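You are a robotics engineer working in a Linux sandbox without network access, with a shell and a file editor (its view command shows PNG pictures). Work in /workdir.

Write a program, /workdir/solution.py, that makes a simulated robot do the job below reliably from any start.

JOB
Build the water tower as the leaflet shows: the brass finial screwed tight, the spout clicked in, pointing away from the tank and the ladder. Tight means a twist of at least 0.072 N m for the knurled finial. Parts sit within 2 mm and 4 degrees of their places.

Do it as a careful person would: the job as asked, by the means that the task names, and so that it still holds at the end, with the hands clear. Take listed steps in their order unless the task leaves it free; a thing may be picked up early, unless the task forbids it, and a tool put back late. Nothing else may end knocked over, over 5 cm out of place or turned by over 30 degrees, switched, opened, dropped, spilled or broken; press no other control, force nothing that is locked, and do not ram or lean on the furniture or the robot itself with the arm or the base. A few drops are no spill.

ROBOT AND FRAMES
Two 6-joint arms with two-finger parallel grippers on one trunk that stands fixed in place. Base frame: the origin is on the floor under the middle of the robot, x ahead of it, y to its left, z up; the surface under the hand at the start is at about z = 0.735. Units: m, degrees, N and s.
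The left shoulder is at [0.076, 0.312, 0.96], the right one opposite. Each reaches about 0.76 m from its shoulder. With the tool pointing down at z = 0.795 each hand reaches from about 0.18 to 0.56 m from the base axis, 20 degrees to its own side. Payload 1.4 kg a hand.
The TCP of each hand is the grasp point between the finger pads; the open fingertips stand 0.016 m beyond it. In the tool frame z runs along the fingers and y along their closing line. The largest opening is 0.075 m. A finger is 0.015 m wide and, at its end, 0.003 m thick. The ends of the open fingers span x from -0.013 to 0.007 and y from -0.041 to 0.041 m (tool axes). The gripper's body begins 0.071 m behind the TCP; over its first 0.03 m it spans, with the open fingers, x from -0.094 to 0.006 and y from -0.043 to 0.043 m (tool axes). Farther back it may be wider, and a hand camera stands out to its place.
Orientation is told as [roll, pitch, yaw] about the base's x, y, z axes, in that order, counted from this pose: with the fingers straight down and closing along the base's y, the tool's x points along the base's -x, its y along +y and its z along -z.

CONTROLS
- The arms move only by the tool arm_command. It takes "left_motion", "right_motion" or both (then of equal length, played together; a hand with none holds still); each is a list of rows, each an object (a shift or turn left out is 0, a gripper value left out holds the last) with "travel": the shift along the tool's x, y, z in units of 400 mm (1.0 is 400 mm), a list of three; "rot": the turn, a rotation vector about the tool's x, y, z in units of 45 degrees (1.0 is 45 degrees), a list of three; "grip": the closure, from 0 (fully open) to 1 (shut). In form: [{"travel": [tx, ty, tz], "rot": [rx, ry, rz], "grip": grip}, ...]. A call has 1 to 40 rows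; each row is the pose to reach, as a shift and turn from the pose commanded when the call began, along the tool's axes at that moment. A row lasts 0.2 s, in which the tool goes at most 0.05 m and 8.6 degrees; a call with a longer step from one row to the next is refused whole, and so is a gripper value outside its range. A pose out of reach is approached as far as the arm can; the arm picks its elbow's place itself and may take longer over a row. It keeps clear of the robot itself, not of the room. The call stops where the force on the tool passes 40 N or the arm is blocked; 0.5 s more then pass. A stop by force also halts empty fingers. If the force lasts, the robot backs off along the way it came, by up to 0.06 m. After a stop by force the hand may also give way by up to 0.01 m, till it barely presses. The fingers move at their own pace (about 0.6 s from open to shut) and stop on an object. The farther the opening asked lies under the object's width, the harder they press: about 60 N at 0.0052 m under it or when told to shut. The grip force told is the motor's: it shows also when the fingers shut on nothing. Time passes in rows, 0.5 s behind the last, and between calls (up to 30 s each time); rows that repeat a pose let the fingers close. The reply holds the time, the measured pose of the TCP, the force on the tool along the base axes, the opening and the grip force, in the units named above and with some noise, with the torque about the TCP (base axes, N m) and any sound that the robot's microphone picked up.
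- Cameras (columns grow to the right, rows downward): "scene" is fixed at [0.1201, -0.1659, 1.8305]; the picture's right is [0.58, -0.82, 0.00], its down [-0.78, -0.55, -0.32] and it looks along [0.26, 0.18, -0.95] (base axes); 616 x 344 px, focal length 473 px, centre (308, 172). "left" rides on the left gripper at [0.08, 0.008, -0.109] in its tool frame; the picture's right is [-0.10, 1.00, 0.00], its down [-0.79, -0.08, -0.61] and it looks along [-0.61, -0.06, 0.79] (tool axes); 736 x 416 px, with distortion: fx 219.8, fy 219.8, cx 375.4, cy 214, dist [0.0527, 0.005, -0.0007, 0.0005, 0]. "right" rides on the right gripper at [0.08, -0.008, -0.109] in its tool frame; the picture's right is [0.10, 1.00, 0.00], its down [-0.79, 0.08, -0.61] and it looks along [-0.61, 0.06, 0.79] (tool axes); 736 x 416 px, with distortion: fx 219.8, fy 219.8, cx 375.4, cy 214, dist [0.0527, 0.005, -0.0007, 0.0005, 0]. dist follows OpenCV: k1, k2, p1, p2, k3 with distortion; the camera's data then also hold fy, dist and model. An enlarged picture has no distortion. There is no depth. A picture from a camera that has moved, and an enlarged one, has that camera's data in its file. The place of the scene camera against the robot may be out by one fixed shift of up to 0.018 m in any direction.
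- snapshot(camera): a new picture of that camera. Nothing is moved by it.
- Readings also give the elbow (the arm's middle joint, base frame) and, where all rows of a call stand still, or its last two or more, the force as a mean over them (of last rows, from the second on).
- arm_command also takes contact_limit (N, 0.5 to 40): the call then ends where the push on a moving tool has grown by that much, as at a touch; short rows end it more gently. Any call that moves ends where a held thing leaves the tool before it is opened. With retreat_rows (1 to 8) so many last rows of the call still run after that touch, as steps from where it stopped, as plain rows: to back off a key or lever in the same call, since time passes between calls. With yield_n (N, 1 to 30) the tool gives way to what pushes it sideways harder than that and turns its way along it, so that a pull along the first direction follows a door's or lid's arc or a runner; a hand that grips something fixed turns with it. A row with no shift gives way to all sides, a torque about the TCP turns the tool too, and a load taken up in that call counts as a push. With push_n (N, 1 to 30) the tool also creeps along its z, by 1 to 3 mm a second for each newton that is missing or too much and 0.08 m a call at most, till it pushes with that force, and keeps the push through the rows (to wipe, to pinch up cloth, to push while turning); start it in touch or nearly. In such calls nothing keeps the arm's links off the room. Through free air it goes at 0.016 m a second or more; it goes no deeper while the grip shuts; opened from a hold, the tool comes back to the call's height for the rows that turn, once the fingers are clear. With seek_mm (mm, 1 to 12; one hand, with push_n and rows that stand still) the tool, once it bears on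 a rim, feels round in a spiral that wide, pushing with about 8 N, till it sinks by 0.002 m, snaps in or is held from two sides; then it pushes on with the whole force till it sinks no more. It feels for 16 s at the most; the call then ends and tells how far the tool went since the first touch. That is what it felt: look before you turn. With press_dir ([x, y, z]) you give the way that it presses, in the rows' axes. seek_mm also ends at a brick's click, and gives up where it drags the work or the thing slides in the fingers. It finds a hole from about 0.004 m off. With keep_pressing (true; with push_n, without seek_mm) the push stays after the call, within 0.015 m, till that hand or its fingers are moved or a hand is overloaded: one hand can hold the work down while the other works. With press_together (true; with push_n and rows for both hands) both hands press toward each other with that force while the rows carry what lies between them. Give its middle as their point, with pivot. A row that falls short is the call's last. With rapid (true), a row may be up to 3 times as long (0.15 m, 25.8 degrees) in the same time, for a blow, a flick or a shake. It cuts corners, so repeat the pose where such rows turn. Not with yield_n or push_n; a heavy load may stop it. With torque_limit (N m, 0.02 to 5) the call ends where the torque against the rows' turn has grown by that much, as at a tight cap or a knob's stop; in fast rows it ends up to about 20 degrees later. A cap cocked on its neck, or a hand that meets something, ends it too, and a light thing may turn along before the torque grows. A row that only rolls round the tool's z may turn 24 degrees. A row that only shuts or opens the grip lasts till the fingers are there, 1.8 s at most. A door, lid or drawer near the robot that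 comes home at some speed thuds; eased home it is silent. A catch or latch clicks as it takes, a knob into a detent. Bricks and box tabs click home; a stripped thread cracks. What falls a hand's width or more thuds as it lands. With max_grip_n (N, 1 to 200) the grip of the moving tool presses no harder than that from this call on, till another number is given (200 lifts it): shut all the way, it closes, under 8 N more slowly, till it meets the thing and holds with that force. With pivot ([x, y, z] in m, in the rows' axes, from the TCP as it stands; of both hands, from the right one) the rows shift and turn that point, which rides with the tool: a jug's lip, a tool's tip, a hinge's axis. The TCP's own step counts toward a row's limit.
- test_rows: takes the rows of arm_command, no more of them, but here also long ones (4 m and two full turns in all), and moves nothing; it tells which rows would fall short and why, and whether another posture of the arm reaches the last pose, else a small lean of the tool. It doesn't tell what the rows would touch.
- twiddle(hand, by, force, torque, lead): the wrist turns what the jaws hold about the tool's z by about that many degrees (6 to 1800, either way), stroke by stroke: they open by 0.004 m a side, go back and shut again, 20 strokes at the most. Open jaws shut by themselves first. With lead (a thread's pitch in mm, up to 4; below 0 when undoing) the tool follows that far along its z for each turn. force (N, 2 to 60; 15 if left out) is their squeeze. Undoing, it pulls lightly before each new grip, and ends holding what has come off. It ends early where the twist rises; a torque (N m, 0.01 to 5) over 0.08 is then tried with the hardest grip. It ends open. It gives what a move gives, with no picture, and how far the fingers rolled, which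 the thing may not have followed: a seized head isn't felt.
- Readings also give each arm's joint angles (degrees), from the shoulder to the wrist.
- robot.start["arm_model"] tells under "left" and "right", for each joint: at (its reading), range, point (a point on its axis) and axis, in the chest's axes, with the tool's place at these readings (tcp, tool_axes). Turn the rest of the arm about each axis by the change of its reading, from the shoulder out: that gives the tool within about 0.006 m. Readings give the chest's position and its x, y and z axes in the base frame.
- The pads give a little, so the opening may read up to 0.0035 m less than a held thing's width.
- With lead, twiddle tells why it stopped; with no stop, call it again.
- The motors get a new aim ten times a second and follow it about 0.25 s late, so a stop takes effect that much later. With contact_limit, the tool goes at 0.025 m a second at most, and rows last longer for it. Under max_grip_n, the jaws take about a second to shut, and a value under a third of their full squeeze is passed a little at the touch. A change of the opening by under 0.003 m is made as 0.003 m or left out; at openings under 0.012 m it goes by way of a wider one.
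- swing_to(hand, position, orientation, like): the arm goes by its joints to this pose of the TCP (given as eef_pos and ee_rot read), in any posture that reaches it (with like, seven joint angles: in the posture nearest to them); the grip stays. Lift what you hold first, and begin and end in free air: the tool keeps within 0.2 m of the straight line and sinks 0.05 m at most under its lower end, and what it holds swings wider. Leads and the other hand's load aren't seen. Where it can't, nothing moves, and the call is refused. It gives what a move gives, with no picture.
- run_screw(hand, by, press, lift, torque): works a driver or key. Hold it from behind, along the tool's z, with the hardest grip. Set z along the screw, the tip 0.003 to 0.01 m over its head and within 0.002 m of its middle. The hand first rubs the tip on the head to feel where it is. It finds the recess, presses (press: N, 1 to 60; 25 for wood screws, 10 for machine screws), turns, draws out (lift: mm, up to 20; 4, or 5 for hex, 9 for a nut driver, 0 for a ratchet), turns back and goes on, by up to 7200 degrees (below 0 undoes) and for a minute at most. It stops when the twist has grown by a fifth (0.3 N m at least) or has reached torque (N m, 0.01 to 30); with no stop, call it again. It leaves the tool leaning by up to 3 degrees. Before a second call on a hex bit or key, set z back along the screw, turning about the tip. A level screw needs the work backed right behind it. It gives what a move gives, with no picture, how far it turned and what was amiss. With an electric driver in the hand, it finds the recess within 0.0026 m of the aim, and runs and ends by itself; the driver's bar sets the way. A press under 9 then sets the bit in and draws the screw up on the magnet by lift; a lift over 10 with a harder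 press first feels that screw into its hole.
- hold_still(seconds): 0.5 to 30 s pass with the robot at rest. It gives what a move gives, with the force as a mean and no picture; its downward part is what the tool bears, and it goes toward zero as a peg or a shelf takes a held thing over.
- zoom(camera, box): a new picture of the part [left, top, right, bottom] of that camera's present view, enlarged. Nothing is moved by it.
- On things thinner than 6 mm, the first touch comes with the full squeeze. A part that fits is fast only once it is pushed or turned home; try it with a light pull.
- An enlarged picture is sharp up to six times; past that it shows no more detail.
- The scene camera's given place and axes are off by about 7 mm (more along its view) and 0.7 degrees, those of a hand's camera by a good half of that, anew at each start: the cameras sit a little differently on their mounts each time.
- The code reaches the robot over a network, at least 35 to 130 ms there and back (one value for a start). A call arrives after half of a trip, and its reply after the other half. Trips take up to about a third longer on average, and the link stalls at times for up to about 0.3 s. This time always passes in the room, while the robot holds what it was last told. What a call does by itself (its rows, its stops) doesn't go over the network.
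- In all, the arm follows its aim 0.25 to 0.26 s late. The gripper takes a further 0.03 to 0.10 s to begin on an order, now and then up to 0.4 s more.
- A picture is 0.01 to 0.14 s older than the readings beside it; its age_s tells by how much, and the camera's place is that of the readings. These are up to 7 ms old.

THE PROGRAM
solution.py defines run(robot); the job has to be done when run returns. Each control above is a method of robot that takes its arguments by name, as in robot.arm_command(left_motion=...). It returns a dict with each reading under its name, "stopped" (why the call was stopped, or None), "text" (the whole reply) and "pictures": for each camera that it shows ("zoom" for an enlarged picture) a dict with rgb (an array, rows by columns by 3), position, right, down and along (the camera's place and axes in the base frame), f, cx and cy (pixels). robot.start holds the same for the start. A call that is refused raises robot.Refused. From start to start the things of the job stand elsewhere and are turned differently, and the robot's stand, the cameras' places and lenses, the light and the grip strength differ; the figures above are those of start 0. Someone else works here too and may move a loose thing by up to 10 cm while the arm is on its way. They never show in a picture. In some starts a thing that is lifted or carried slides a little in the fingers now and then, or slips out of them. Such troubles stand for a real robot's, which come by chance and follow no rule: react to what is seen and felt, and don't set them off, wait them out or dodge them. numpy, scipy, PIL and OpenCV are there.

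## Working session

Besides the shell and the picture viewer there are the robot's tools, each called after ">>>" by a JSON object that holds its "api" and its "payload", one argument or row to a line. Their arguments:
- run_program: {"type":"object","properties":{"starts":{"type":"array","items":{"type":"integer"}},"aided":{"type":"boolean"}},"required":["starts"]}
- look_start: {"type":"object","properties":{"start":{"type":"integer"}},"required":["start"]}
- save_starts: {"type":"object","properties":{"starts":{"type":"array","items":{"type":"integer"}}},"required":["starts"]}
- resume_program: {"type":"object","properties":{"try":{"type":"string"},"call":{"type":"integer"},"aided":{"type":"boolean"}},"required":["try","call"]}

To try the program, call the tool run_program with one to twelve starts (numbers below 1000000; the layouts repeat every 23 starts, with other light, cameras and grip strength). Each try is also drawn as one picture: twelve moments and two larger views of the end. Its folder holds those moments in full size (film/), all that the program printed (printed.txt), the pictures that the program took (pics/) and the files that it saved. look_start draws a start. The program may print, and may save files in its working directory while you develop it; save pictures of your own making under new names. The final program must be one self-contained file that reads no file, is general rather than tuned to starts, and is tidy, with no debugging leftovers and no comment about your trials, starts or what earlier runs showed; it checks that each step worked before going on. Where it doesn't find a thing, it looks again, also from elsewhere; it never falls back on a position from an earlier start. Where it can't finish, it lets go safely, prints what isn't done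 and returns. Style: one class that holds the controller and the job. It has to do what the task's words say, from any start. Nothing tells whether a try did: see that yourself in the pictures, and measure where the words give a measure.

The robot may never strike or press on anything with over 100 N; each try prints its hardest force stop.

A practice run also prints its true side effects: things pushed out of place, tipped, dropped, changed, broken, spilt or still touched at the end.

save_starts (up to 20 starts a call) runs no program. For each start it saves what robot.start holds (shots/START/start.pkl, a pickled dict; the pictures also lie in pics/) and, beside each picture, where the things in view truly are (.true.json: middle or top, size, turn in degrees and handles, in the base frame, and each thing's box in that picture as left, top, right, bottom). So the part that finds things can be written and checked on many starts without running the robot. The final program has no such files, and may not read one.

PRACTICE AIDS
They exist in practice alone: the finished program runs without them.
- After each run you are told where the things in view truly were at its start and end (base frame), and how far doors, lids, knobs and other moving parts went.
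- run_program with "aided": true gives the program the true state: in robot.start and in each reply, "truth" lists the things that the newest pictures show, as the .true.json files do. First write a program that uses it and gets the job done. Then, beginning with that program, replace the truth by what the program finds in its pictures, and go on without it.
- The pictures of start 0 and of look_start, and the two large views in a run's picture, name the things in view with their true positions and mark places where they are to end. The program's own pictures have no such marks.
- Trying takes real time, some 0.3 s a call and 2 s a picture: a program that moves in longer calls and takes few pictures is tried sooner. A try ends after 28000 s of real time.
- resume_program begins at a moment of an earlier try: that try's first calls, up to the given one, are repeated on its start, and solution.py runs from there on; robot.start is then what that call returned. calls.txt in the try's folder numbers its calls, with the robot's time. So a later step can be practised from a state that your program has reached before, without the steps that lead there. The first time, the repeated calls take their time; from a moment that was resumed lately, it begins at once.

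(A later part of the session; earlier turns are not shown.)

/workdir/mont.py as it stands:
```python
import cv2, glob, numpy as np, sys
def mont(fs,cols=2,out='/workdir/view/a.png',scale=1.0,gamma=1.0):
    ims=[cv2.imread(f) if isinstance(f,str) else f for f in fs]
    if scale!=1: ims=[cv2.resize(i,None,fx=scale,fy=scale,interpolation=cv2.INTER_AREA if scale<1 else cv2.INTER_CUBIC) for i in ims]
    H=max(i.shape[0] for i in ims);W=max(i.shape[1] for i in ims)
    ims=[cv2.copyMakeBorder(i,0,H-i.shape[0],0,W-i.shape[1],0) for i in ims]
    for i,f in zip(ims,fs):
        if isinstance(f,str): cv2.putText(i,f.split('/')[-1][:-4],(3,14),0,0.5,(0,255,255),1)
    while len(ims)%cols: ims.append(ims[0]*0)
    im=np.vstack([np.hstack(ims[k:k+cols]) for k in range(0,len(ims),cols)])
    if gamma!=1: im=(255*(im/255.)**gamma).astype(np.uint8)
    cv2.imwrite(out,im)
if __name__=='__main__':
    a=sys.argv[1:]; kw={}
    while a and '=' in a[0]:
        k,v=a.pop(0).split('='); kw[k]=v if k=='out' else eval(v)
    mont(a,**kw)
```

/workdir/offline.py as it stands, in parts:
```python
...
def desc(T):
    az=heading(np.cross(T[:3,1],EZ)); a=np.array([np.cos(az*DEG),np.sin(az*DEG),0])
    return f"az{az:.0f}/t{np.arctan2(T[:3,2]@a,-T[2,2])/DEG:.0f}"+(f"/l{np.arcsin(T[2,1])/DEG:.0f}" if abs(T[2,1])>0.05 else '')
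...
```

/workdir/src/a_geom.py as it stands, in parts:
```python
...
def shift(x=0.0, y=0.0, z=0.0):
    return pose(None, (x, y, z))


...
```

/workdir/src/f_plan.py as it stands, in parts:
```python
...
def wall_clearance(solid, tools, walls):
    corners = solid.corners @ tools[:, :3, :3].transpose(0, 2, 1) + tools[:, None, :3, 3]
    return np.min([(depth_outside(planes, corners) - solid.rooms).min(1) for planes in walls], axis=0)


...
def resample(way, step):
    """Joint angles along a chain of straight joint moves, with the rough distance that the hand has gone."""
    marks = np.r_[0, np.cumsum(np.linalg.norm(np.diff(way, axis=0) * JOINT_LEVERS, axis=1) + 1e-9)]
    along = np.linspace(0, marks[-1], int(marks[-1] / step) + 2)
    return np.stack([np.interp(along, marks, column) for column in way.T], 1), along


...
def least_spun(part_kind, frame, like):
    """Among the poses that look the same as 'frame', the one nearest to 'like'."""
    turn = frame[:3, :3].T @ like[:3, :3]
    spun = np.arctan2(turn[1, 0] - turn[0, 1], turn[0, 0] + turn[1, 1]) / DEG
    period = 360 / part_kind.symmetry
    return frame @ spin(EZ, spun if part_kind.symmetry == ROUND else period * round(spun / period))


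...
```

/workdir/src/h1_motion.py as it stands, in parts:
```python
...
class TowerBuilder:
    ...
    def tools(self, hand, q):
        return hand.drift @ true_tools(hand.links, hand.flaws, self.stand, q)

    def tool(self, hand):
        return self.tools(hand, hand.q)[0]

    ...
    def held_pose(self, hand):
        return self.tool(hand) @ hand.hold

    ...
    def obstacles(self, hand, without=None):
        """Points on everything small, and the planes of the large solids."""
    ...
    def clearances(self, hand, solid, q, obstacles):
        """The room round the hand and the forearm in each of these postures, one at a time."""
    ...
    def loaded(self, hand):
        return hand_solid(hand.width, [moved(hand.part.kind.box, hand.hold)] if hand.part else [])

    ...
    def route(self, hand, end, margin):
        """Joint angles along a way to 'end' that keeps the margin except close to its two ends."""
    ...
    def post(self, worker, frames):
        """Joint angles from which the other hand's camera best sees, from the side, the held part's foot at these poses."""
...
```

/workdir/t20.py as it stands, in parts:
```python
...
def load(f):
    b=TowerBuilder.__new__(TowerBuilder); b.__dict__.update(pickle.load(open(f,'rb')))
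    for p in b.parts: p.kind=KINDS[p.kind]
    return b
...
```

>>> {"api": "run_program", "payload": {
  "starts": [0,3,5,8]
}}

```text
start 0: the program ran to its end; ended at 150 s after 89 calls; force stops 0; side effects: tower shaft is still touched; picture: runs/014_start0/film.png
truly, at the start (base frame, m): boarded pipe shaft middle [0.502, 0.147, 0.775], turned -24.0 degrees; timber leg middle [0.44, 0.17, 0.778], turned -90.0 degrees; timber leg middle [0.44, 0.125, 0.778], turned -90.0 degrees; timber leg middle [0.44, 0.08, 0.778], turned -90.0 degrees; timber leg middle [0.44, 0.035, 0.778], turned -90.0 degrees; plank deck middle [0.339, -0.325, 0.751], turned 97.0 degrees; stave tank middle [0.422, -0.277, 0.769], turned -109.0 degrees; conical roof middle [0.476, -0.421, 0.754], turned 127.0 degrees; ladder middle [0.36, 0.18, 0.79], turned -90.0 degrees; knurled finial middle [0.255, -0.334, 0.751], turned 12.0 degrees; filler spout middle [0.247, 0.075, 0.75], turned -61.0 degrees; tower base middle [0.415, -0.12, 0.822], turned -90.0 degrees; blue project board middle [0.51, -0.12, 0.742], turned -90.0 degrees; blue plug middle [0.52, 0.574, 0.741], turned 180.0 degrees; blue lead middle [0.54, 0.421, 0.737]; water tower leaflet middle [0.667, -0.12, 0.877], turned -90.0 degrees
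truly, at the end (base frame, m): boarded pipe shaft middle [0.502, 0.146, 0.789], turned -24.0 degrees; timber leg middle [0.44, 0.17, 0.778], turned -90.0 degrees; timber leg middle [0.44, 0.125, 0.778], turned -90.0 degrees; timber leg middle [0.44, 0.08, 0.778], turned -90.0 degrees; timber leg middle [0.44, 0.035, 0.778], turned -90.0 degrees; plank deck middle [0.339, -0.325, 0.751], turned 97.0 degrees; stave tank middle [0.422, -0.277, 0.769], turned -109.0 degrees; conical roof middle [0.476, -0.421, 0.754], turned 127.0 degrees; ladder middle [0.36, 0.18, 0.79], turned -90.0 degrees; knurled finial middle [0.255, -0.334, 0.751], turned 12.0 degrees; filler spout middle [0.247, 0.075, 0.75], turned -61.0 degrees; blue project board middle [0.51, -0.12, 0.742], turned -90.0 degrees; blue lead middle [0.54, 0.421, 0.737]; tower base middle [0.415, -0.12, 0.822], turned -90.0 degrees; yellow lead middle [0.625, 0.421, 0.737]; water tower leaflet middle [0.667, -0.12, 0.877], turned -90.0 degrees
Traceback (most recent call last):
RuntimeError: the shaft is not seen in the fingers

start 3: the program ran to its end; ended at 545 s after 410 calls; force stops 0; side effects: tower board is still touched; tower shaft is still touched; picture: runs/014_start3/film.png
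truly, at the start (base frame, m): boarded pipe shaft middle [0.353, 0.251, 0.775], turned 65.0 degrees; timber leg middle [0.54, 0.27, 0.778], turned -90.0 degrees; timber leg middle [0.54, 0.225, 0.778], turned -90.0 degrees; timber leg middle [0.54, 0.18, 0.778], turned -90.0 degrees; timber leg middle [0.54, 0.135, 0.778], turned -90.0 degrees; plank deck middle [0.426, -0.171, 0.751], turned 38.0 degrees; stave tank middle [0.4, -0.287, 0.769], turned -9.0 degrees; conical roof middle [0.587, -0.295, 0.754], turned -105.0 degrees; ladder middle [0.46, 0.28, 0.79], turned -90.0 degrees; knurled finial middle [0.497, -0.279, 0.751], turned -115.0 degrees; filler spout middle [0.37, 0.155, 0.75], turned 156.0 degrees; tower base middle [0.515, -0.02, 0.822], turned -90.0 degrees; green club t-shirt middle [0.484, -0.68, 0.765], its own corners (two of the hem, then the upper outer ends) [[0.406, -0.659, 0.737], [0.472, -0.709, 0.74], [0.471, -0.766, 0.736], [0.429, -0.591, 0.736]], the middle of its top edge [0.582, -0.705, 0.744], 18% lying open; blue project board middle [0.61, -0.02, 0.742], turned -90.0 degrees
truly, at the end (base frame, m): boarded pipe shaft middle [0.516, -0.019, 0.79], turned 1.0 degrees; timber leg middle [0.541, 0.27, 0.778], turned -90.0 degrees; timber leg middle [0.541, 0.225, 0.778], turned -90.0 degrees; timber leg middle [0.541, 0.18, 0.778], turned -90.0 degrees; timber leg middle [0.541, 0.135, 0.778], turned -90.0 degrees; plank deck middle [0.427, -0.171, 0.751], turned 38.0 degrees; stave tank middle [0.401, -0.287, 0.769], turned -9.0 degrees; conical roof middle [0.588, -0.295, 0.754], turned -105.0 degrees; ladder middle [0.461, 0.28, 0.79], turned -90.0 degrees; knurled finial middle [0.496, -0.278, 0.751], turned 154.0 degrees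; filler spout middle [0.371, 0.156, 0.75], turned 156.0 degrees; tower base middle [0.515, -0.019, 0.822], turned -90.0 degrees; blue project board middle [0.611, -0.02, 0.742], turned -90.0 degrees; water tower leaflet middle [0.768, -0.019, 0.877], turned -90.0 degrees
right az-0/t60 [(array([ 1., -1.]), np.float64(4.0)), (array([1., 1.]), np.float64(4.0)), (array([-1., -1.]), np.float64(4.0)), (array([-1.,  1.]), np.float64(4.0))]
('cage', 3.0, 2.0) 0 1 2 2
(1.2, 0.6, 1.0, 3, 4) 10.1/12.4/F14 6.5/7.5/F6 10.6/12.5/F13 7.0/9.5/F2
(2.0, 0.8, 1.2, 4, 4) 10.3/12.4/F14 10.3/12.3/F12 10.1/12.4/F15 10.5/12.9/F10
Traceback (most recent call last):
  File "/workdir/exp2.py", line 34, in plug_in
    return super().plug_in(h,target,mouth,at_tower,on_rod)
           ~~~~~~~~~~~~~~~^^^^^^^^^^^^^^^^^^^^^^^^^^^^^^^^
RuntimeError: the shaft does not go into its socket

start 5: the program ran to its end; ended at 426 s after 310 calls; force stops 0; side effects: tower leg3 is still touched; picture: runs/014_start5/film.png
truly, at the start (base frame, m): boarded pipe shaft middle [0.518, 0.135, 0.775], turned -101.0 degrees; timber leg middle [0.44, 0.27, 0.778], turned -90.0 degrees; timber leg middle [0.44, 0.225, 0.778], turned -90.0 degrees; timber leg middle [0.44, 0.18, 0.778], turned -90.0 degrees; timber leg middle [0.44, 0.135, 0.778], turned -90.0 degrees; plank deck middle [0.548, -0.301, 0.751], turned -43.0 degrees; stave tank middle [0.302, -0.251, 0.769], turned -53.0 degrees; conical roof middle [0.414, -0.331, 0.754], turned -51.0 degrees; ladder middle [0.36, 0.28, 0.79], turned -90.0 degrees; knurled finial middle [0.478, -0.179, 0.751], turned 22.0 degrees; filler spout middle [0.495, 0.226, 0.75], turned -85.0 degrees; green club t-shirt middle [0.384, -0.68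, 0.765], its own corners (two of the hem, then the upper outer ends) [[0.306, -0.659, 0.737], [0.372, -0.709, 0.74], [0.371, -0.766, 0.736], [0.329, -0.591, 0.736]], the middle of its top edge [0.482, -0.705, 0.744], 18% lying open; tower base middle [0.415, -0.02, 0.822], turned -90.0 degrees; blue project board middle [0.51, -0.02, 0.742], turned -90.0 degrees; blue lead middle [0.54, 0.521, 0.737]
truly, at the end (base frame, m): boarded pipe shaft middle [0.415, -0.02, 0.783], turned -90.0 degrees; timber leg middle [0.44, 0.225, 0.778], turned -90.0 degrees; timber leg middle [0.44, 0.18, 0.778], turned -90.0 degrees; timber leg middle [0.437, 0.016, 0.834], turned 179.0 degrees; plank deck middle [0.548, -0.301, 0.751], turned -43.0 degrees; stave tank middle [0.302, -0.251, 0.769], turned -53.0 degrees; conical roof middle [0.414, -0.331, 0.754], turned -51.0 degrees; ladder middle [0.36, 0.28, 0.79], turned -90.0 degrees; knurled finial middle [0.477, -0.177, 0.751], turned 112.0 degrees; tower base middle [0.415, -0.019, 0.822], turned -90.0 degrees; blue project board middle [0.51, -0.02, 0.742], turned -90.0 degrees; water tower leaflet middle [0.667, -0.02, 0.877], turned -90.0 degrees; green club t-shirt middle [0.384, -0.68, 0.765], its own corners (two of the hem, then the upper outer ends) [[0.306, -0.659, 0.737], [0.372, -0.709, 0.74], [0.371, -0.766, 0.736], [0.329, -0.591, 0.736]], the middle of its top edge [0.482, -0.705, 0.744], 18% lying open
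left az0/t56 [(array([ 1., -1.]), np.float64(2.0)), (array([1., 1.]), np.float64(3.0)), (array([-1., -1.]), np.float64(4.0)), (array([-1.,  1.]), np.float64(4.0))]
('cage', 3.0, 2.0) 4 1 3 3
(1.2, 0.6, 1.0, 3, 4) 8.5/9.0/F3 7.3/7.6/F4 7.6/8.7/F3 11.2/12.3/F7
(2.0, 0.8, 1.2, 4, 4) 8.8/9.4/F2 8.6/9.5/F3 8.7/9.8/F4 11.5/12.5/F6
Traceback (most recent call last):
RuntimeError: no free way for the right hand

start 8: the program ran to its end; ended at 674 s after 479 calls; force stops 0; side effects: none; picture: runs/014_start8/film.png
truly, at the start (base frame, m): boarded pipe shaft middle [0.383, 0.153, 0.775], turned 89.0 degrees; timber leg middle [0.49, 0.27, 0.778], turned -90.0 degrees; timber leg middle [0.49, 0.225, 0.778], turned -90.0 degrees; timber leg middle [0.49, 0.18, 0.778], turned -90.0 degrees; timber leg middle [0.49, 0.135, 0.778], turned -90.0 degrees; plank deck middle [0.342, -0.183, 0.751], turned 51.0 degrees; stave tank middle [0.341, -0.35, 0.769], turned 3.0 degrees; conical roof middle [0.581, -0.291, 0.754], turned 116.0 degrees; ladder middle [0.41, 0.28, 0.79], turned -90.0 degrees; knurled finial middle [0.583, -0.165, 0.751], turned 69.0 degrees; filler spout middle [0.332, -0.014, 0.75], turned 127.0 degrees; tower base middle [0.465, -0.02, 0.822], turned -90.0 degrees; green club t-shirt middle [0.433, -0.68, 0.765], its own corners (two of the hem, then the upper outer ends) [[0.356, -0.659, 0.737], [0.422, -0.709, 0.74], [0.421, -0.766, 0.736], [0.378, -0.591, 0.736]], the middle of its top edge [0.532, -0.705, 0.744], 18% lying open; blue project board middle [0.56, -0.02, 0.742], turned -90.0 degrees
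truly, at the end (base frame, m): boarded pipe shaft middle [0.465, -0.02, 0.783], turned 0.0 degrees; timber leg middle [0.49, 0.27, 0.778], turned -90.0 degrees; timber leg middle [0.49, 0.225, 0.778], turned -90.0 degrees; timber leg middle [0.49, 0.18, 0.778], turned -90.0 degrees; timber leg middle [0.486, 0.003, 0.786], turned -180.0 degrees; plank deck middle [0.342, -0.183, 0.751], turned 51.0 degrees; stave tank middle [0.341, -0.35, 0.769], turned 3.0 degrees; conical roof middle [0.581, -0.291, 0.754], turned 116.0 degrees; ladder middle [0.41, 0.28, 0.79], turned -90.0 degrees; knurled finial middle [0.58, -0.164, 0.751], turned 160.0 degrees; filler spout middle [0.332, -0.014, 0.75], turned 127.0 degrees; tower base middle [0.465, -0.02, 0.822], turned -90.0 degrees; blue project board middle [0.56, -0.02, 0.742], turned -90.0 degrees; water tower leaflet middle [0.717, -0.02, 0.877], turned -90.0 degrees
right az0/t56 [(array([1., 1.]), np.float64(3.0)), (array([ 1., -1.]), np.float64(3.0)), (array([-1.,  1.]), np.float64(4.0)), (array([-1., -1.]), np.float64(4.0))]
('cage', 3.0, 2.0) 3 1 9 9
(1.2, 0.6, 1.0, 3, 4) 8.4/8.0/F2 7.0/12.6/F2 8.6/10.4/F2 11.0/10.5/F10
(2.0, 0.8, 1.2, 4, 4) 7.8/11.3/F2 11.2/10.5/F9 8.2/10.4/F4 10.9/10.5/F9
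left az-90/t45 [(array([-1., -1.]), np.float64(3.0)), (array([ 1., -1.]), np.float64(4.0)), (array([-1.,  1.]), np.float64(3.0)), (array([1., 1.]), np.float64(3.0))]
(4, 1.5, 1.0, 3, 4) 12.2/12.9/F8 12.5/14.6/F7 11.9/13.9/F8 7.1/8.2/F3
(4, 1.5, 0.5, 2, 3) 12.3/15.6/F7 7.8/8.4/F4 8.6/10.3/F6 7.4/9.3/F2
```

```bash
cd /workdir; grep -B1 -A0 "bear" runs/014_start3/log.txt | grep -v "^--" | cut -c1-150 | sed 's/ w[0-9.]* part//' | awk 'NR>0' | tail -n 32; echo; grep -B1 "bear" runs/014_start8/log.txt | grep -v "^--"| sed 's/ w[0-9.]* part//' | cut -c1-150 | tail -n 20; tail -n 6 runs/014_start0/log.txt | cut -c1-150
```

```text
[152]   fit measure 0.90/110 [-1.1 -0.2  0.1  0.   3.4  0. ] sd [0.  0.2 0.1 0.  0.1 0. ]
[153] bear r n33 lag [ 5.8  0.6  6.5  0.3 -1.5 -1.2] F [-7.4 -2.7 11.4] (2.3,-1.6,10.1;r[-0.3 -0.4 -1. ])
[164] trim r n1 lag [ 1.  -0.2 -2.5 -0.2  0.  -0.3] F [-0.2  0.9  0. ] (0.1,0.3,19.6;r[ 0.  -0.1  0. ])
[165] bear r n37 lag [ 3.8  1.5  6.6  0.6 -1.5 -0.7] F [-7.2 -1.7 11.4] (0.3,-0.3,10.3;r[ 0.  -0.3 -0.4])
[196] trim r n1 lag [ 0.8 -0.1 -1.8 -0.3  0.2 -0. ] F [-2.4 -2.   1.7] (-0.0,0.5,18.9;r[-0.1  0.1  0.1])
[197] bear r n35 lag [ 3.3  1.5  2.9  0.6 -0.8 -0.3] F [-2.3 -1.6  5.5] (-0.7,-0.4,6.5;r[-0.   0.4 -0.1])
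[209] trim r n1 lag [ 0.5  0.4 -2.5  0.4 -0.   0.2] F [-0.2 -0.4 -0.9] (-0.1,0.4,19.5;r[ 0.3 -0.   0.1])
[211] bear r n42 lag [ 4.6  0.7  6.7 -0.2 -1.7 -0.6] F [-5.9  0.2 10.2] (1.3,-1.7,10.3;r[-0.8 -0.6 -0.3])
[236] trim r n1 lag [ 2.5  0.2 -3.5  0.4 -0.2 -0.1] F [ 0.2  0.3 -2.2] (0.1,0.1,18.5;r[ 0.1 -0.1 -0. ])
[237] bear r n32 lag [ 4.9  1.2  7.   0.8 -1.8 -0.9] F [-8.3 -2.7  9.9] (1.7,-0.6,10.6;r[ 0.1 -0.6 -0.6])
[246] trim r n1 lag [ 0.2  0.1 -4.   0.1  0.1 -0.4] F [ 0.9  0.4 -3.2] (0.3,0.4,19.0;r[ 0.3 -0.1  0. ])
[247] bear r n37 lag [ 4.5  2.2  6.6  0.5 -1.2 -0.8] F [-10.6  -4.3  10.2] (0.9,0.2,10.1;r[-0.2 -0.  -0.5])
[282] trim r n1 lag [ 1.5  1.  -2.3  0.3  0.2 -0. ] F [ 1.   0.7 -0.7] (0.7,0.1,19.4;r[ 0.2 -0.1  0. ])
[283] bear r n35 lag [ 3.8  1.8  3.5  0.5 -0.9 -0.2] F [ 0.1 -0.4  2.1] (0.1,-0.2,7.0;r[-0.1  0.2  0.1])
[296] trim r n1 lag [ 0.9  2.3 -1.5  0.3  0.2  0.7] F [-0.6 -1.4  0.9] (0.1,0.7,19.6;r[0.1 0.1 0.1])
[297] bear r n40 lag [ 3.9  2.   7.1 -0.1 -1.4 -0.3] F [-5.9 -0.2  8.4] (0.5,-0.3,10.5;r[-0.8 -0.2 -0.1])
[312] trim r n1 lag [ 1.3 -0.6 -1.9  0.1  0.  -0.2] F [0.7 0.4 2.4] (0.3,-0.2,19.4;r[ 0.2 -0.1 -0.2])
[313] bear r n31 lag [ 4.6  1.6  7.3  0.6 -1.8 -1. ] F [-5.8 -0.7  8.6] (1.6,-0.2,10.7;r[-0.1 -0.6 -0.7])
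[327] trim r n1 lag [ 0.5  0.8 -2.4  0.2  0.2  0.2] F [-3.2 -3.   1. ] (0.1,0.4,19.6;r[0.  0.1 0.1])
[328] bear r n35 lag [ 3.3  2.6  6.1 -0.1 -0.8  0.1] F [-7.  -1.4 19.2] (-0.4,0.2,9.4;r[-0.8  0.3  0.3])
[344] trim r n1 lag [ 1.3  1.9 -2.4  0.3 -0.3  0.3] F [ 0.5  0.8 -0.6] (0.3,1.1,19.4;r[ 0.2 -0.1 -0. ])
[345] bear r n32 lag [ 3.7  1.8  7.   0.3 -1.1 -0.1] F [-9.1 -6.4 20. ] (0.3,-0.3,10.5;r[-0.4 -0.   0.2])
[360] trim r n1 lag [ 0.6  1.3 -1.9  0.1  0.   0.1] F [-1.6 -0.1  1.3] (-0.0,1.0,20.1;r[ 0.1 -0.1  0. ])
[361] bear r n30 lag [ 3.5  1.4  6.9 -0.1 -1.   0. ] F [-5.4  0.  17.4] (0.0,-1.0,10.3;r[-0.8  0.1  0.3])
[372] trim r n1 lag [ 1.4 -0.3 -4.3 -0.3  0.   0.3] F [ 3.   1.7 -1.3] (-0.2,0.2,19.1;r[ 0.2 -0.3  0.3])
[373] bear r n33 lag [ 3.5  2.   6.2  0.4 -0.9 -0.6] F [-6.8 -2.2 20.7] (-0.1,-0.0,9.6;r[-0.3  0.3 -0.4])
[387] trim r n1 lag [ 0.4  0.5 -2.6 -0.1  0.3  0.4] F [-1.7 -1.9  2.4] (-0.1,-0.0,18.8;r[-0.3  0.   0.2])
[388] bear r n34 lag [ 3.3  1.2  8.2  0.2 -0.8 -0.4] F [-6.8 -2.4 23.9] (-0.2,-0.9,11.6;r[-0.5  0.4 -0.1])
[401] trim r n1 lag [ 1.5  0.2 -2.1  0.4 -0.   0.2] F [-0.6  0.1  2.1] (0.3,-0.3,18.6;r[ 0.1 -0.  -0.1])
[402] bear r n31 lag [ 4.4  1.3  9.4  0.2 -1.2 -0.3] F [-8.5 -5.7 19.3] (1.1,-0.8,12.8;r[-0.5 -0.1 -0. ])
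[409] trim r n1 lag [ 0.5  0.4 -2.4  0.   0.1  0.2] F [-1.5 -1.   1.4] (-1.4,0.3,18.4;r[-0.2  0.2  0.2])
[410] bear r n29 lag [ 4.1  1.2  7.8 -0.3 -1.  -0.3] F [-10.4  -5.3  23.7] (0.7,-1.2,11.1;r[-1.   0.1  0. ])

[346] trim l n1 lag [-0.6 -0.9  0.2 -0.4  0.  -0.4] F [-1.1  0.7 -1.6] (21.2,23.3,19.5;r[  0.   -0.1 -90.1])
[347] bear l n27 lag [-0.4 -4.8  6.2 -1.2 -0.2 -0.8] F [-5.3  3.   4.2] (18.5,20.1,12.3;r[ -0.7  -0.2 -90.6])
[368] trim l n1 lag [-0.9 -0.2 -2.6  0.5  0.1  0.1] F [ 5.4 -2.5 -2.6] (20.0,23.5,18.2;r[  0.2   0.  -89.9])
[369] bear l n36 lag [ 1.3 -4.8  7.5 -1.4  0.2 -0.4] F [3.8 0.  5.5] (19.1,20.8,12.5;r[ -1.1   0.3 -90.1])
[382] trim l n1 lag [ 0.6 -2.3  2.1 -0.2  0.1  0.1] F [ 3.1 -0.5  0.5] (21.0,23.0,18.6;r[  0.2   0.1 -90. ])
[383] bear l n28 lag [ 1.5 -2.   1.6 -0.6  0.2 -0.1] F [ 3.4 -0.3  2.3] (20.1,23.3,7.8;r[ -0.5   0.6 -89.9])
[392] trim l n1 lag [ 0.3 -0.9 -1.  -0.3  0.3 -0.1] F [ 4.9 -1.6 -1.8] (21.6,21.6,19.7;r[ -0.1  -0.3 -90.1])
[393] bear l n33 lag [ 1.2 -4.4  7.  -1.8 -0.5 -0.6] F [-5.3  3.   5.3] (19.6,20.9,11.9;r[ -0.9  -0.6 -90.3])
[408] trim l n1 lag [ 0.5 -1.7  2.8  0.1 -0.1  0.1] F [-4.2  1.6  1.4] (21.7,22.8,19.2;r[  0.2   0.  -89.8])
[409] bear l n25 lag [ 1.  -2.1  2.6 -0.5 -0.4 -0.2] F [-5.   1.4  1.9] (19.9,23.4,8.6;r[  0.    0.2 -90. ])
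[422] trim l n1 lag [ 0.6 -1.  -0.4 -0.   0.2 -0.2] F [ 4.  -1.1 -1.3] (20.8,23.0,19.5;r[ -0.1   0.1 -89.8])
[423] bear l n34 lag [ 2.  -3.   2.2 -0.7 -0.3 -0.3] F [0.7 0.2 2.4] (20.2,23.2,7.1;r[ -0.2   0.5 -90. ])
[431]   fit measure 0.87/110 [-0.   0.3  0.2  0.3 -0.   0. ] sd [0.2 0.1 0.1 0.3 0.  0. ]
[432] bear l n27 lag [ 1.5 -2.3  1.2 -0.6  0.  -0.4] F [-0.4  1.5 -0.4] (20.1,23.0,7.4;r[ -0.4   0.5 -90.1])
[441] trim l n1 lag [-1.9 -1.1 -0.3 -0.1  0.4 -0.3] F [-1.5  1.7 -0.2] (19.9,23.1,19.1;r[ -0.2   0.  -90. ])
[442] bear l n34 lag [-0.3 -4.9  6.9 -1.5 -0.2 -0.9] F [-3.9  1.8  4.3] (17.8,20.7,11.8;r[ -0.8  -0.1 -90.5])
[455] trim l n1 lag [ 1.  -0.9  0.8 -0.  -0.4 -0.2] F [-5.7  1.4  1. ] (23.1,22.7,20.5;r[  0.1  -0.2 -90. ])
[456] bear l n35 lag [ 5.7 -5.8  8.1 -1.8 -0.9 -0.4] F [4.6 0.7 7.1] (24.3,19.4,12.9;r[ -0.6  -0.9 -90.1])
[469]   fit measure 0.87/111 [ 0.   0.4  0.2  0.5 -0.   0. ] sd [0.2 0.1 0.1 0.3 0.  0. ]
[470] bear l n34 lag [ 1.6 -3.1  2.9 -0.7 -0.5 -0.5] F [-5.9  1.5  2.2] (19.8,23.1,7.8;r[ -0.    0.3 -90.2])
[85]   fit refit 0.97/95 [ 0.6  0.3 -0.  -0.1 -0.   0. ] sd [0.4 0.3 0.  0.1 0.3 1.2]
[86] trim l n1 lag [-1.1 -0.4 -0.   0.2  0.1 -0.2] F [-2.5  1.6  1.7] w24.3 tcp [ 82.8 268.7  39.4]
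[87] set_jaws l n3 lag [-0.6 -0.3 -0.1  0.1 -0.  -0.3] F [-0.7  1.1  0.1] w17.3 tcp [ 83.3 268.8  39.3]
[88] pick l n4 lag [-0.2 -0.2 -2.1  0.2  0.1 -0.2] F [ 0.4  0.3 -2.9] w17.3 part (88.2,267.1,14.1;r[-0.5 -0.5 65.6])
[89]   fit look 1.00/17 [ 0.1  0.   0.4  0.  -0.1 -0. ] sd [0.8 0.7 0.6 0.1 0.1 0.1]
[89]   fit check_hold 0.40/73 [ 0.2 -0.   3.7 -0.  -0.1 -0. ] sd [0.8 0.4 0.2 1.7 3.8 0. ]
```

```bash
cd /workdir/runs/014_start0 && ls fits | tail -n 3; ls ../014_start8/fits | grep -E "^0(2[0-9][0-9])" | grep -v "register\|check" | tr '\n' ' '; python3 ../../mont.py cols=2 gamma=0.7 $(ls fits/* | tail -n 2) $(ls ../014_start8/fits/*seen_z* | sed -n '7p;12p')
```

```text
0082_019_refit.jpg
0085_020_refit.jpg
0089_021_check_hold.jpg
0202_082_measure.jpg 0208_084_seen_z.jpg 0210_086_seen_z.jpg 0212_088_seen_z.jpg 0214_090_seen_z.jpg 0216_092_seen_z.jpg 0222_096_measure.jpg 0228_100_measure.jpg 0235_102_seen_z.jpg 0238_106_measure.jpg 0244_108_seen_z.jpg 0247_112_measure.jpg 0251_114_seen_z.jpg 0253_116_seen_z.jpg 0255_118_seen_z.jpg 0257_120_seen_z.jpg 0259_122_seen_z.jpg 0265_126_measure.jpg 0269_130_measure.jpg 0274_132_seen_z.jpg 0277_136_measure.jpg 0282_140_measure.jpg 0285_142_seen_z.jpg 0288_146_measure.jpg 0296_150_measure.jpg 
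```

View /workdir/view/a.png

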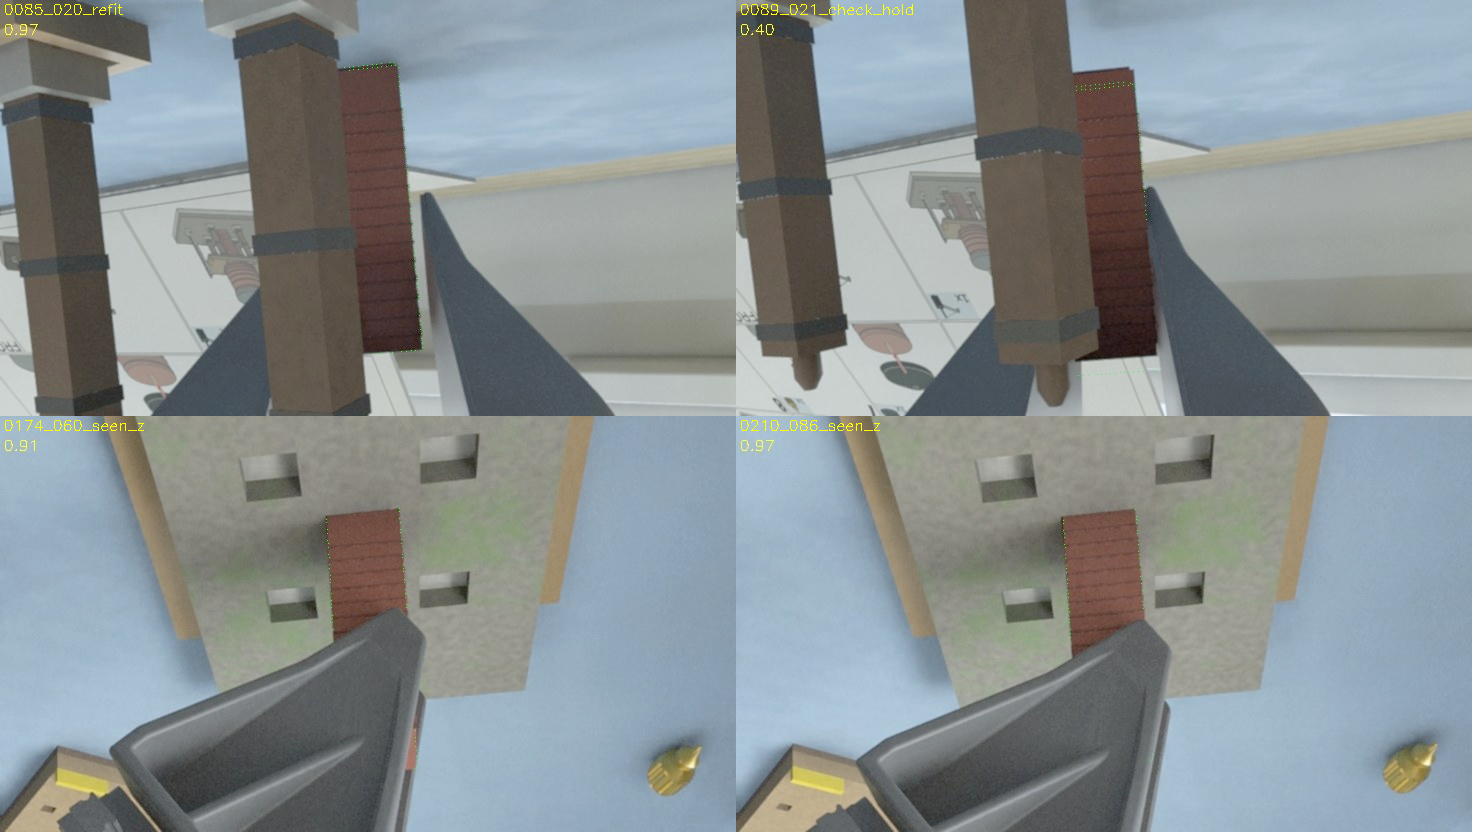

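```bash
cd /workdir && cat > t22.py <<'EOF'
from t20 import *
b=load(glob.glob('runs/014_start5/states/*end.pkl')[0]); h=b.hands['right']; w=b.hands['left']
tg=least_spun(w.part.kind,w.part.seat,b.held_pose(w))
e=b.post(w,[shift(z=9*MM)@tg,tg]); print(desc(b.tool(w)),desc(b.tools(h,e)[0]),(b.tools(h,e)[0][:3,3]/MM).round(),h.q/DEG,e/DEG)
so,ob=b.loaded(h),b.obstacles(h)
q,_=resample(np.array([h.q,e]),0.03); print((np.array(list(b.clearances(h,so,q,ob)))*1000).round())
for k in range(3):
    t=time.time()
    try: q,r=b.route(h,e,0.018); print(len(q),time.time()-t)
    except RuntimeError as x: print(x,time.time()-t)
for i,wl in enumerate(ob[1]): print(i,(wall_clearance(so,b.tools(h,q),[wl]).min()*1000).round(),end='; ')
EOF
python3 t22.py
```

```text
az-90/t45 az10/t50 [-76.  18.  77.] [-41.808  -7.523 106.318  66.234  88.973  -2.331] [ 60.249  18.894 131.823 -14.265 124.917  40.396]
[ 20.  20.  20.  20.  20.  20.  20.  20.  20.  20.  20.  20.  20.  20.  20.  20.  20.  20.  20.  20. 100.  94.  77.  58.  39.  21.   4. -13. -26. -14.   3.  16.]
no free way for the right hand 2.236077070236206
no free way for the right hand 2.2729074954986572
no free way for the right hand 2.3575685024261475
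0 62.0; 1 71.0; 2 165.0; 3 16.0; 4 104.0; 5 350.0; 6 -26.0; 7 106.0; 
```

```bash
cd /workdir && ls && wc -l src/*.py && cat build.py && cat src/00_head.py src/a_geom.py src/b_shape.py
```

```text
__pycache__
build.py
cal0.pkl
cal1.pkl
debug.py
dev.py
exp1.py
exp2.py
eyes0.pkl
lib0.py
mont.py
offline.py
pics
resume.pkl
runs
shots
solution.py
src
src_bak1
src_bak2
start0
t1.py
t10.py
t11.py
t12.py
t13.py
t14.py
t15.py
t16.py
t17.py
t2.py
t20.py
t21.py
t22.py
t3.py
t4.py
t5.py
t6.py
t7.py
t8.py
t9.py
view
   11 src/00_head.py
   93 src/a_geom.py
  150 src/b_shape.py
  175 src/c_vision.py
  128 src/d_arm.py
   62 src/e_models.py
  214 src/f_plan.py
  137 src/g_find.py
  250 src/h1_motion.py
  128 src/h2_look.py
   82 src/h3_plan.py
  257 src/h4_handle.py
 1687 total
import glob,os
def source():
    out=''
    for f in sorted(glob.glob('/workdir/src/*.py')):
        t=open(f).read().strip('\n')+'\n'
        out+=('' if not out else '\n' if t.startswith(' ') or '00_head' in last else '\n\n')+t; last=f
    return out
if __name__=='__main__': open('/workdir/solution.py','w').write(source())
"""Builds the water tower kit with two arms, steering every step by fitting part models to camera pictures."""

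import itertools
from types import SimpleNamespace

import cv2
import numpy as np
from scipy.linalg import block_diag
from scipy.ndimage import minimum_filter1d
from scipy.spatial import ConvexHull
from scipy.spatial.transform import Rotation
# ---------------------------------------------------------------- rigid motions

MM = 0.001
DEG = np.pi / 180
EX, EY, EZ = np.eye(3)
DOWN = np.diag([-1.0, 1.0, -1.0])


def rot(vector):
    """Rotation matrix of a rotation vector."""
    return cv2.Rodrigues(np.asarray(vector, float).reshape(3))[0]


def rotvec(matrix):
    """Rotation vector of a rotation matrix."""
    return Rotation.from_matrix(matrix).as_rotvec()


def pose(rotation=None, position=(0, 0, 0)):
    out = np.eye(4)
    if rotation is not None:
        out[:3, :3] = rotation
    out[:3, 3] = position
    return out


def shift(x=0.0, y=0.0, z=0.0):
    return pose(None, (x, y, z))


def spin(axis, degrees):
    return pose(rot(np.asarray(axis) * degrees * DEG))


def inv(frame):
    return pose(frame[:3, :3].T, -frame[:3, :3].T @ frame[:3, 3])


def carry(frame, points):
    return np.asarray(points) @ frame[:3, :3].T + frame[:3, 3]


def unit(vector):
    return vector / np.maximum(np.linalg.norm(vector, axis=-1, keepdims=True), 1e-12)


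def square_up(matrix):
    u, _, v = np.linalg.svd(matrix)
    return u @ v


def nudge(frame, step):
    """The frame shifted by step[:3] and turned about its origin by step[3:], along its parent's axes."""
    return pose(rot(step[3:]) @ frame[:3, :3], frame[:3, 3] + step[:3])


def gap(frame, target):
    """The step that nudges the frame onto the target."""
    return np.r_[target[:3, 3] - frame[:3, 3], rotvec(target[:3, :3] @ frame[:3, :3].T)]


def skew(v):
    return np.array([[0, -v[2], v[1]], [v[2], 0, -v[0]], [-v[1], v[0], 0]])


def spread(mm, degrees, axes=None):
    """Covariance of a step with these standard deviations, along the given axes."""
    cov = np.diag(np.r_[np.ones(3) * mm * MM, np.ones(3) * degrees * DEG] ** 2)
    return cov if axes is None else turn_cov(cov, axes)


def turn_cov(cov, rotation):
    both = np.kron(np.eye(2), rotation)
    return both @ cov @ both.T


def lever(arm):
    """Maps a step of a frame to the step of a point fixed to it at this distance."""
    out = np.eye(6)
    out[:3, 3:] = -skew(arm)
    return out


def wrap(degrees, period=360.0):
    return (degrees + period / 2) % period - period / 2


def heading(vector):
    return np.arctan2(vector[1], vector[0]) / DEG


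def angle(a, b):
    return np.arccos(np.clip(unit(a) @ unit(b), -1, 1)) / DEG
# ---------------------------------------------------------------- shapes
# A piece is a convex solid (with optional convex pockets) and its edges. Sizes are given in millimetres.

def piece(planes, corners, edges, paint, pockets=()):
    corners = np.asarray(corners, float)
    middle = (corners.min(0) + corners.max(0)) / 2
    return SimpleNamespace(planes=np.asarray(planes, float), corners=corners, edges=edges, paint=paint,
                           pockets=list(pockets), middle=middle,
                           radius=np.linalg.norm(corners - middle, axis=1).max())


def hull(points, paint, drawn=True):
    """Convex hull of the points. An edge is (start, end, one face's normal, the other's, is a crease)."""
    points = np.asarray(points, float) * MM
    solid = ConvexHull(points)
    edges = []
    for i, others in enumerate(solid.neighbors if drawn else []):
        for j in others[others > i]:
            one, other = solid.equations[i, :3], solid.equations[j, :3]
            if one @ other < 0.99999:
                a, b = np.intersect1d(solid.simplices[i], solid.simplices[j])
                edges.append((points[a], points[b], one, other, one @ other < 0.8))
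    return piece(np.unique(solid.equations.round(8), axis=0), points[solid.vertices], edges, paint)


def block(x, y, z, paint, pockets=(), drawn=True):
    """A box over these ranges (a single number is a width about zero), with pockets sunk into its top."""
    spans = [(-s / 2, s / 2) if np.isscalar(s) else s for s in (x, y, z)]
    out = hull(list(itertools.product(*spans)), paint, drawn)
    top = spans[2][1]
    for px, py, wx, wy, floor in pockets:
        ranges = (px - wx / 2, px + wx / 2), (py - wy / 2, py + wy / 2)
        out.pockets.append(block(*ranges, (floor - 0.3, top + 1), paint, drawn=False).planes)
        for a, b, one, other, _ in block(*ranges, (floor, top), paint).edges:
            if max(one[2], other[2]) > 0.5:
                out.edges.append((a, b, EZ, EZ, True))
            elif min(one[2], other[2]) < -0.5 and floor > spans[2][0] - 0.01:
                wall = -(one if abs(one[2]) < 0.5 else other)
                out.edges.append((a, b, wall, wall, True))
    return out


def turned(profile, paint, sides=32, frame=None):
    """Pieces of a body of revolution about z; the profile lists (radius, height) from the foot up."""
    profile = np.array([(0, profile[0][1]), *profile, (0, profile[-1][1])], float)
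    turns = np.arange(sides + 1) * 2 * np.pi / sides
    rays = np.c_[np.cos(turns), np.sin(turns), 0 * turns] * 2 / (1 + np.cos(np.pi / sides))
    slopes = unit(np.diff(profile, axis=0)[:, ::-1] * (1, -1))
    faces = [unit(rays[:-1] + rays[1:]) * s[0] + EZ * s[1] for s in slopes]
    rings = [rays * r + EZ * z for r, z in profile]
    pieces, edges = [], []
    for k in range(1, len(profile) - 1):
        crease = slopes[k - 1] @ slopes[k] < 0.8
        edges += [(rings[k][i] * MM, rings[k][i + 1] * MM, faces[k - 1][i], faces[k][i], crease) for i in range(sides)]
        if profile[k + 1, 1] != profile[k, 1]:
            edges += [(rings[k][i] * MM, rings[k + 1][i] * MM, faces[k][i - 1], faces[k][i], False) for i in range(sides)]
            pieces.append(hull(np.vstack([rings[k], rings[k + 1]]), paint, drawn=False))
    pieces[0].edges = edges
    return pieces if frame is None else [moved(p, frame) for p in pieces]


def tube(start, end, radius, paint):
    axis = np.subtract(end, start).astype(float)
    across = unit(np.cross(axis, EY if abs(unit(axis)[1]) < 0.9 else EX))
    frame = pose(np.c_[across, np.cross(unit(axis), across), unit(axis)], np.multiply(start, MM))
    return turned([(radius, 0), (radius, np.linalg.norm(axis))], paint, 16, frame)


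def moved(part, frame):
    def planes(p):
        normals = p[:, :3] @ frame[:3, :3].T
        return np.c_[normals, p[:, 3] - normals @ frame[:3, 3]]
    edges = [(carry(frame, a), carry(frame, b), frame[:3, :3] @ m, frame[:3, :3] @ n, crease)
             for a, b, m, n, crease in part.edges]
    return piece(planes(part.planes), carry(frame, part.corners), edges, part.paint, map(planes, part.pockets))


def ring(radius, height, sides=16):
    """Edges of a circle drawn on an upward face."""
    turns = np.arange(sides + 1) * 2 * np.pi / sides
    points = np.c_[radius * np.cos(turns), radius * np.sin(turns), height + 0 * turns] * MM
    return [(a, b, EZ, EZ, True) for a, b in zip(points, points[1:])]


def shape(pieces, marks=(), spacing=1.0):
    """A thing's pieces together with points spaced along all its edges."""
    rows, paints = [], []
    for edges, paint in [(p.edges, p.paint) for p in pieces] + [(marks, "any")]:
        for a, b, one, other, crease in edges:
            length = np.linalg.norm(b - a)
            count = max(1, min(int(length / (spacing * MM)), 90))
            along = (np.arange(count)[:, None] + 0.5) / count
            rest = np.r_[unit(b - a), one, other, crease, length / count]
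            rows.append(np.c_[a + along * (b - a), np.tile(rest, (count, 1))])
            paints += [paint] * count
    rows = np.vstack(rows)
    corners = np.vstack([p.corners for p in pieces])
    return SimpleNamespace(pieces=pieces, points=rows[:, :3], tangents=rows[:, 3:6], one=rows[:, 6:9],
                           other=rows[:, 9:12], crease=rows[:, 12] > 0, lengths=rows[:, 13],
                           paints=np.array(paints), corners=corners, middle=(corners.min(0) + corners.max(0)) / 2)


def skin(body):
    """Points spread over a shape's edges and flat tops, for clearance checks."""
    points = [body.corners, body.points]
    for part in body.pieces:
        low, high = part.corners.min(0), part.corners.max(0)
        grid = np.mgrid[low[0]:high[0]:5 * MM, low[1]:high[1]:5 * MM].reshape(2, -1).T
        for height in (low[2], high[2]):
            layer = np.c_[grid, np.full(len(grid), height)]
            points.append(layer[depth_outside(part.planes, layer) < 1e-6])
    points = np.vstack(points)
    return points[np.unique(np.floor(points / (3 * MM)), axis=0, return_index=True)[1]]


def depth_outside(planes, points):
    """A lower bound on the distance of points from a convex solid; negative inside."""
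    return (points @ planes[:, :3].T + planes[:, 3]).max(-1)


def span_inside(planes, eye, rays, shrink=0.0):
    """The stretch of each ray (0 at the eye, 1 at its end) that lies inside a convex solid."""
    start = planes[:, :3] @ eye + planes[:, 3] + shrink
    rate = rays @ planes[:, :3].T
    rate[np.abs(rate) < 1e-12] = 1e-12
    hits = -start / rate
    return np.where(rate < 0, hits, 0).max(1), np.minimum(np.where(rate > 0, hits, 1).min(1), 1)


def hidden(points, eye, things):
    """Which points are hidden from the eye by the things, each a (shape, pose, margin)."""
    out = np.zeros(len(points), bool)
    for body, frame, margin in things:
        back = inv(frame)
        origin = carry(back, eye)
        rays = carry(back, points) - origin
        squares = (rays ** 2).sum(1)
        for part in body.pieces:
            toward = part.middle - origin
            reach = np.clip(rays @ toward / squares, 0, 1)
            near = toward @ toward - 2 * reach * (rays @ toward) + reach ** 2 * squares
            near = np.flatnonzero(~out & (near < (part.radius + margin) ** 2))
            if len(near):
                enter, leave = span_inside(part.planes, origin, rays[near], 0.06 * MM - margin)
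                blocked = enter < leave
                for pocket in part.pockets:
                    first, last = span_inside(pocket, origin, rays[near], -0.1 * MM - margin)
                    blocked &= ~((first <= enter) & (last >= leave))
                out[near[blocked]] = True
    return out
```

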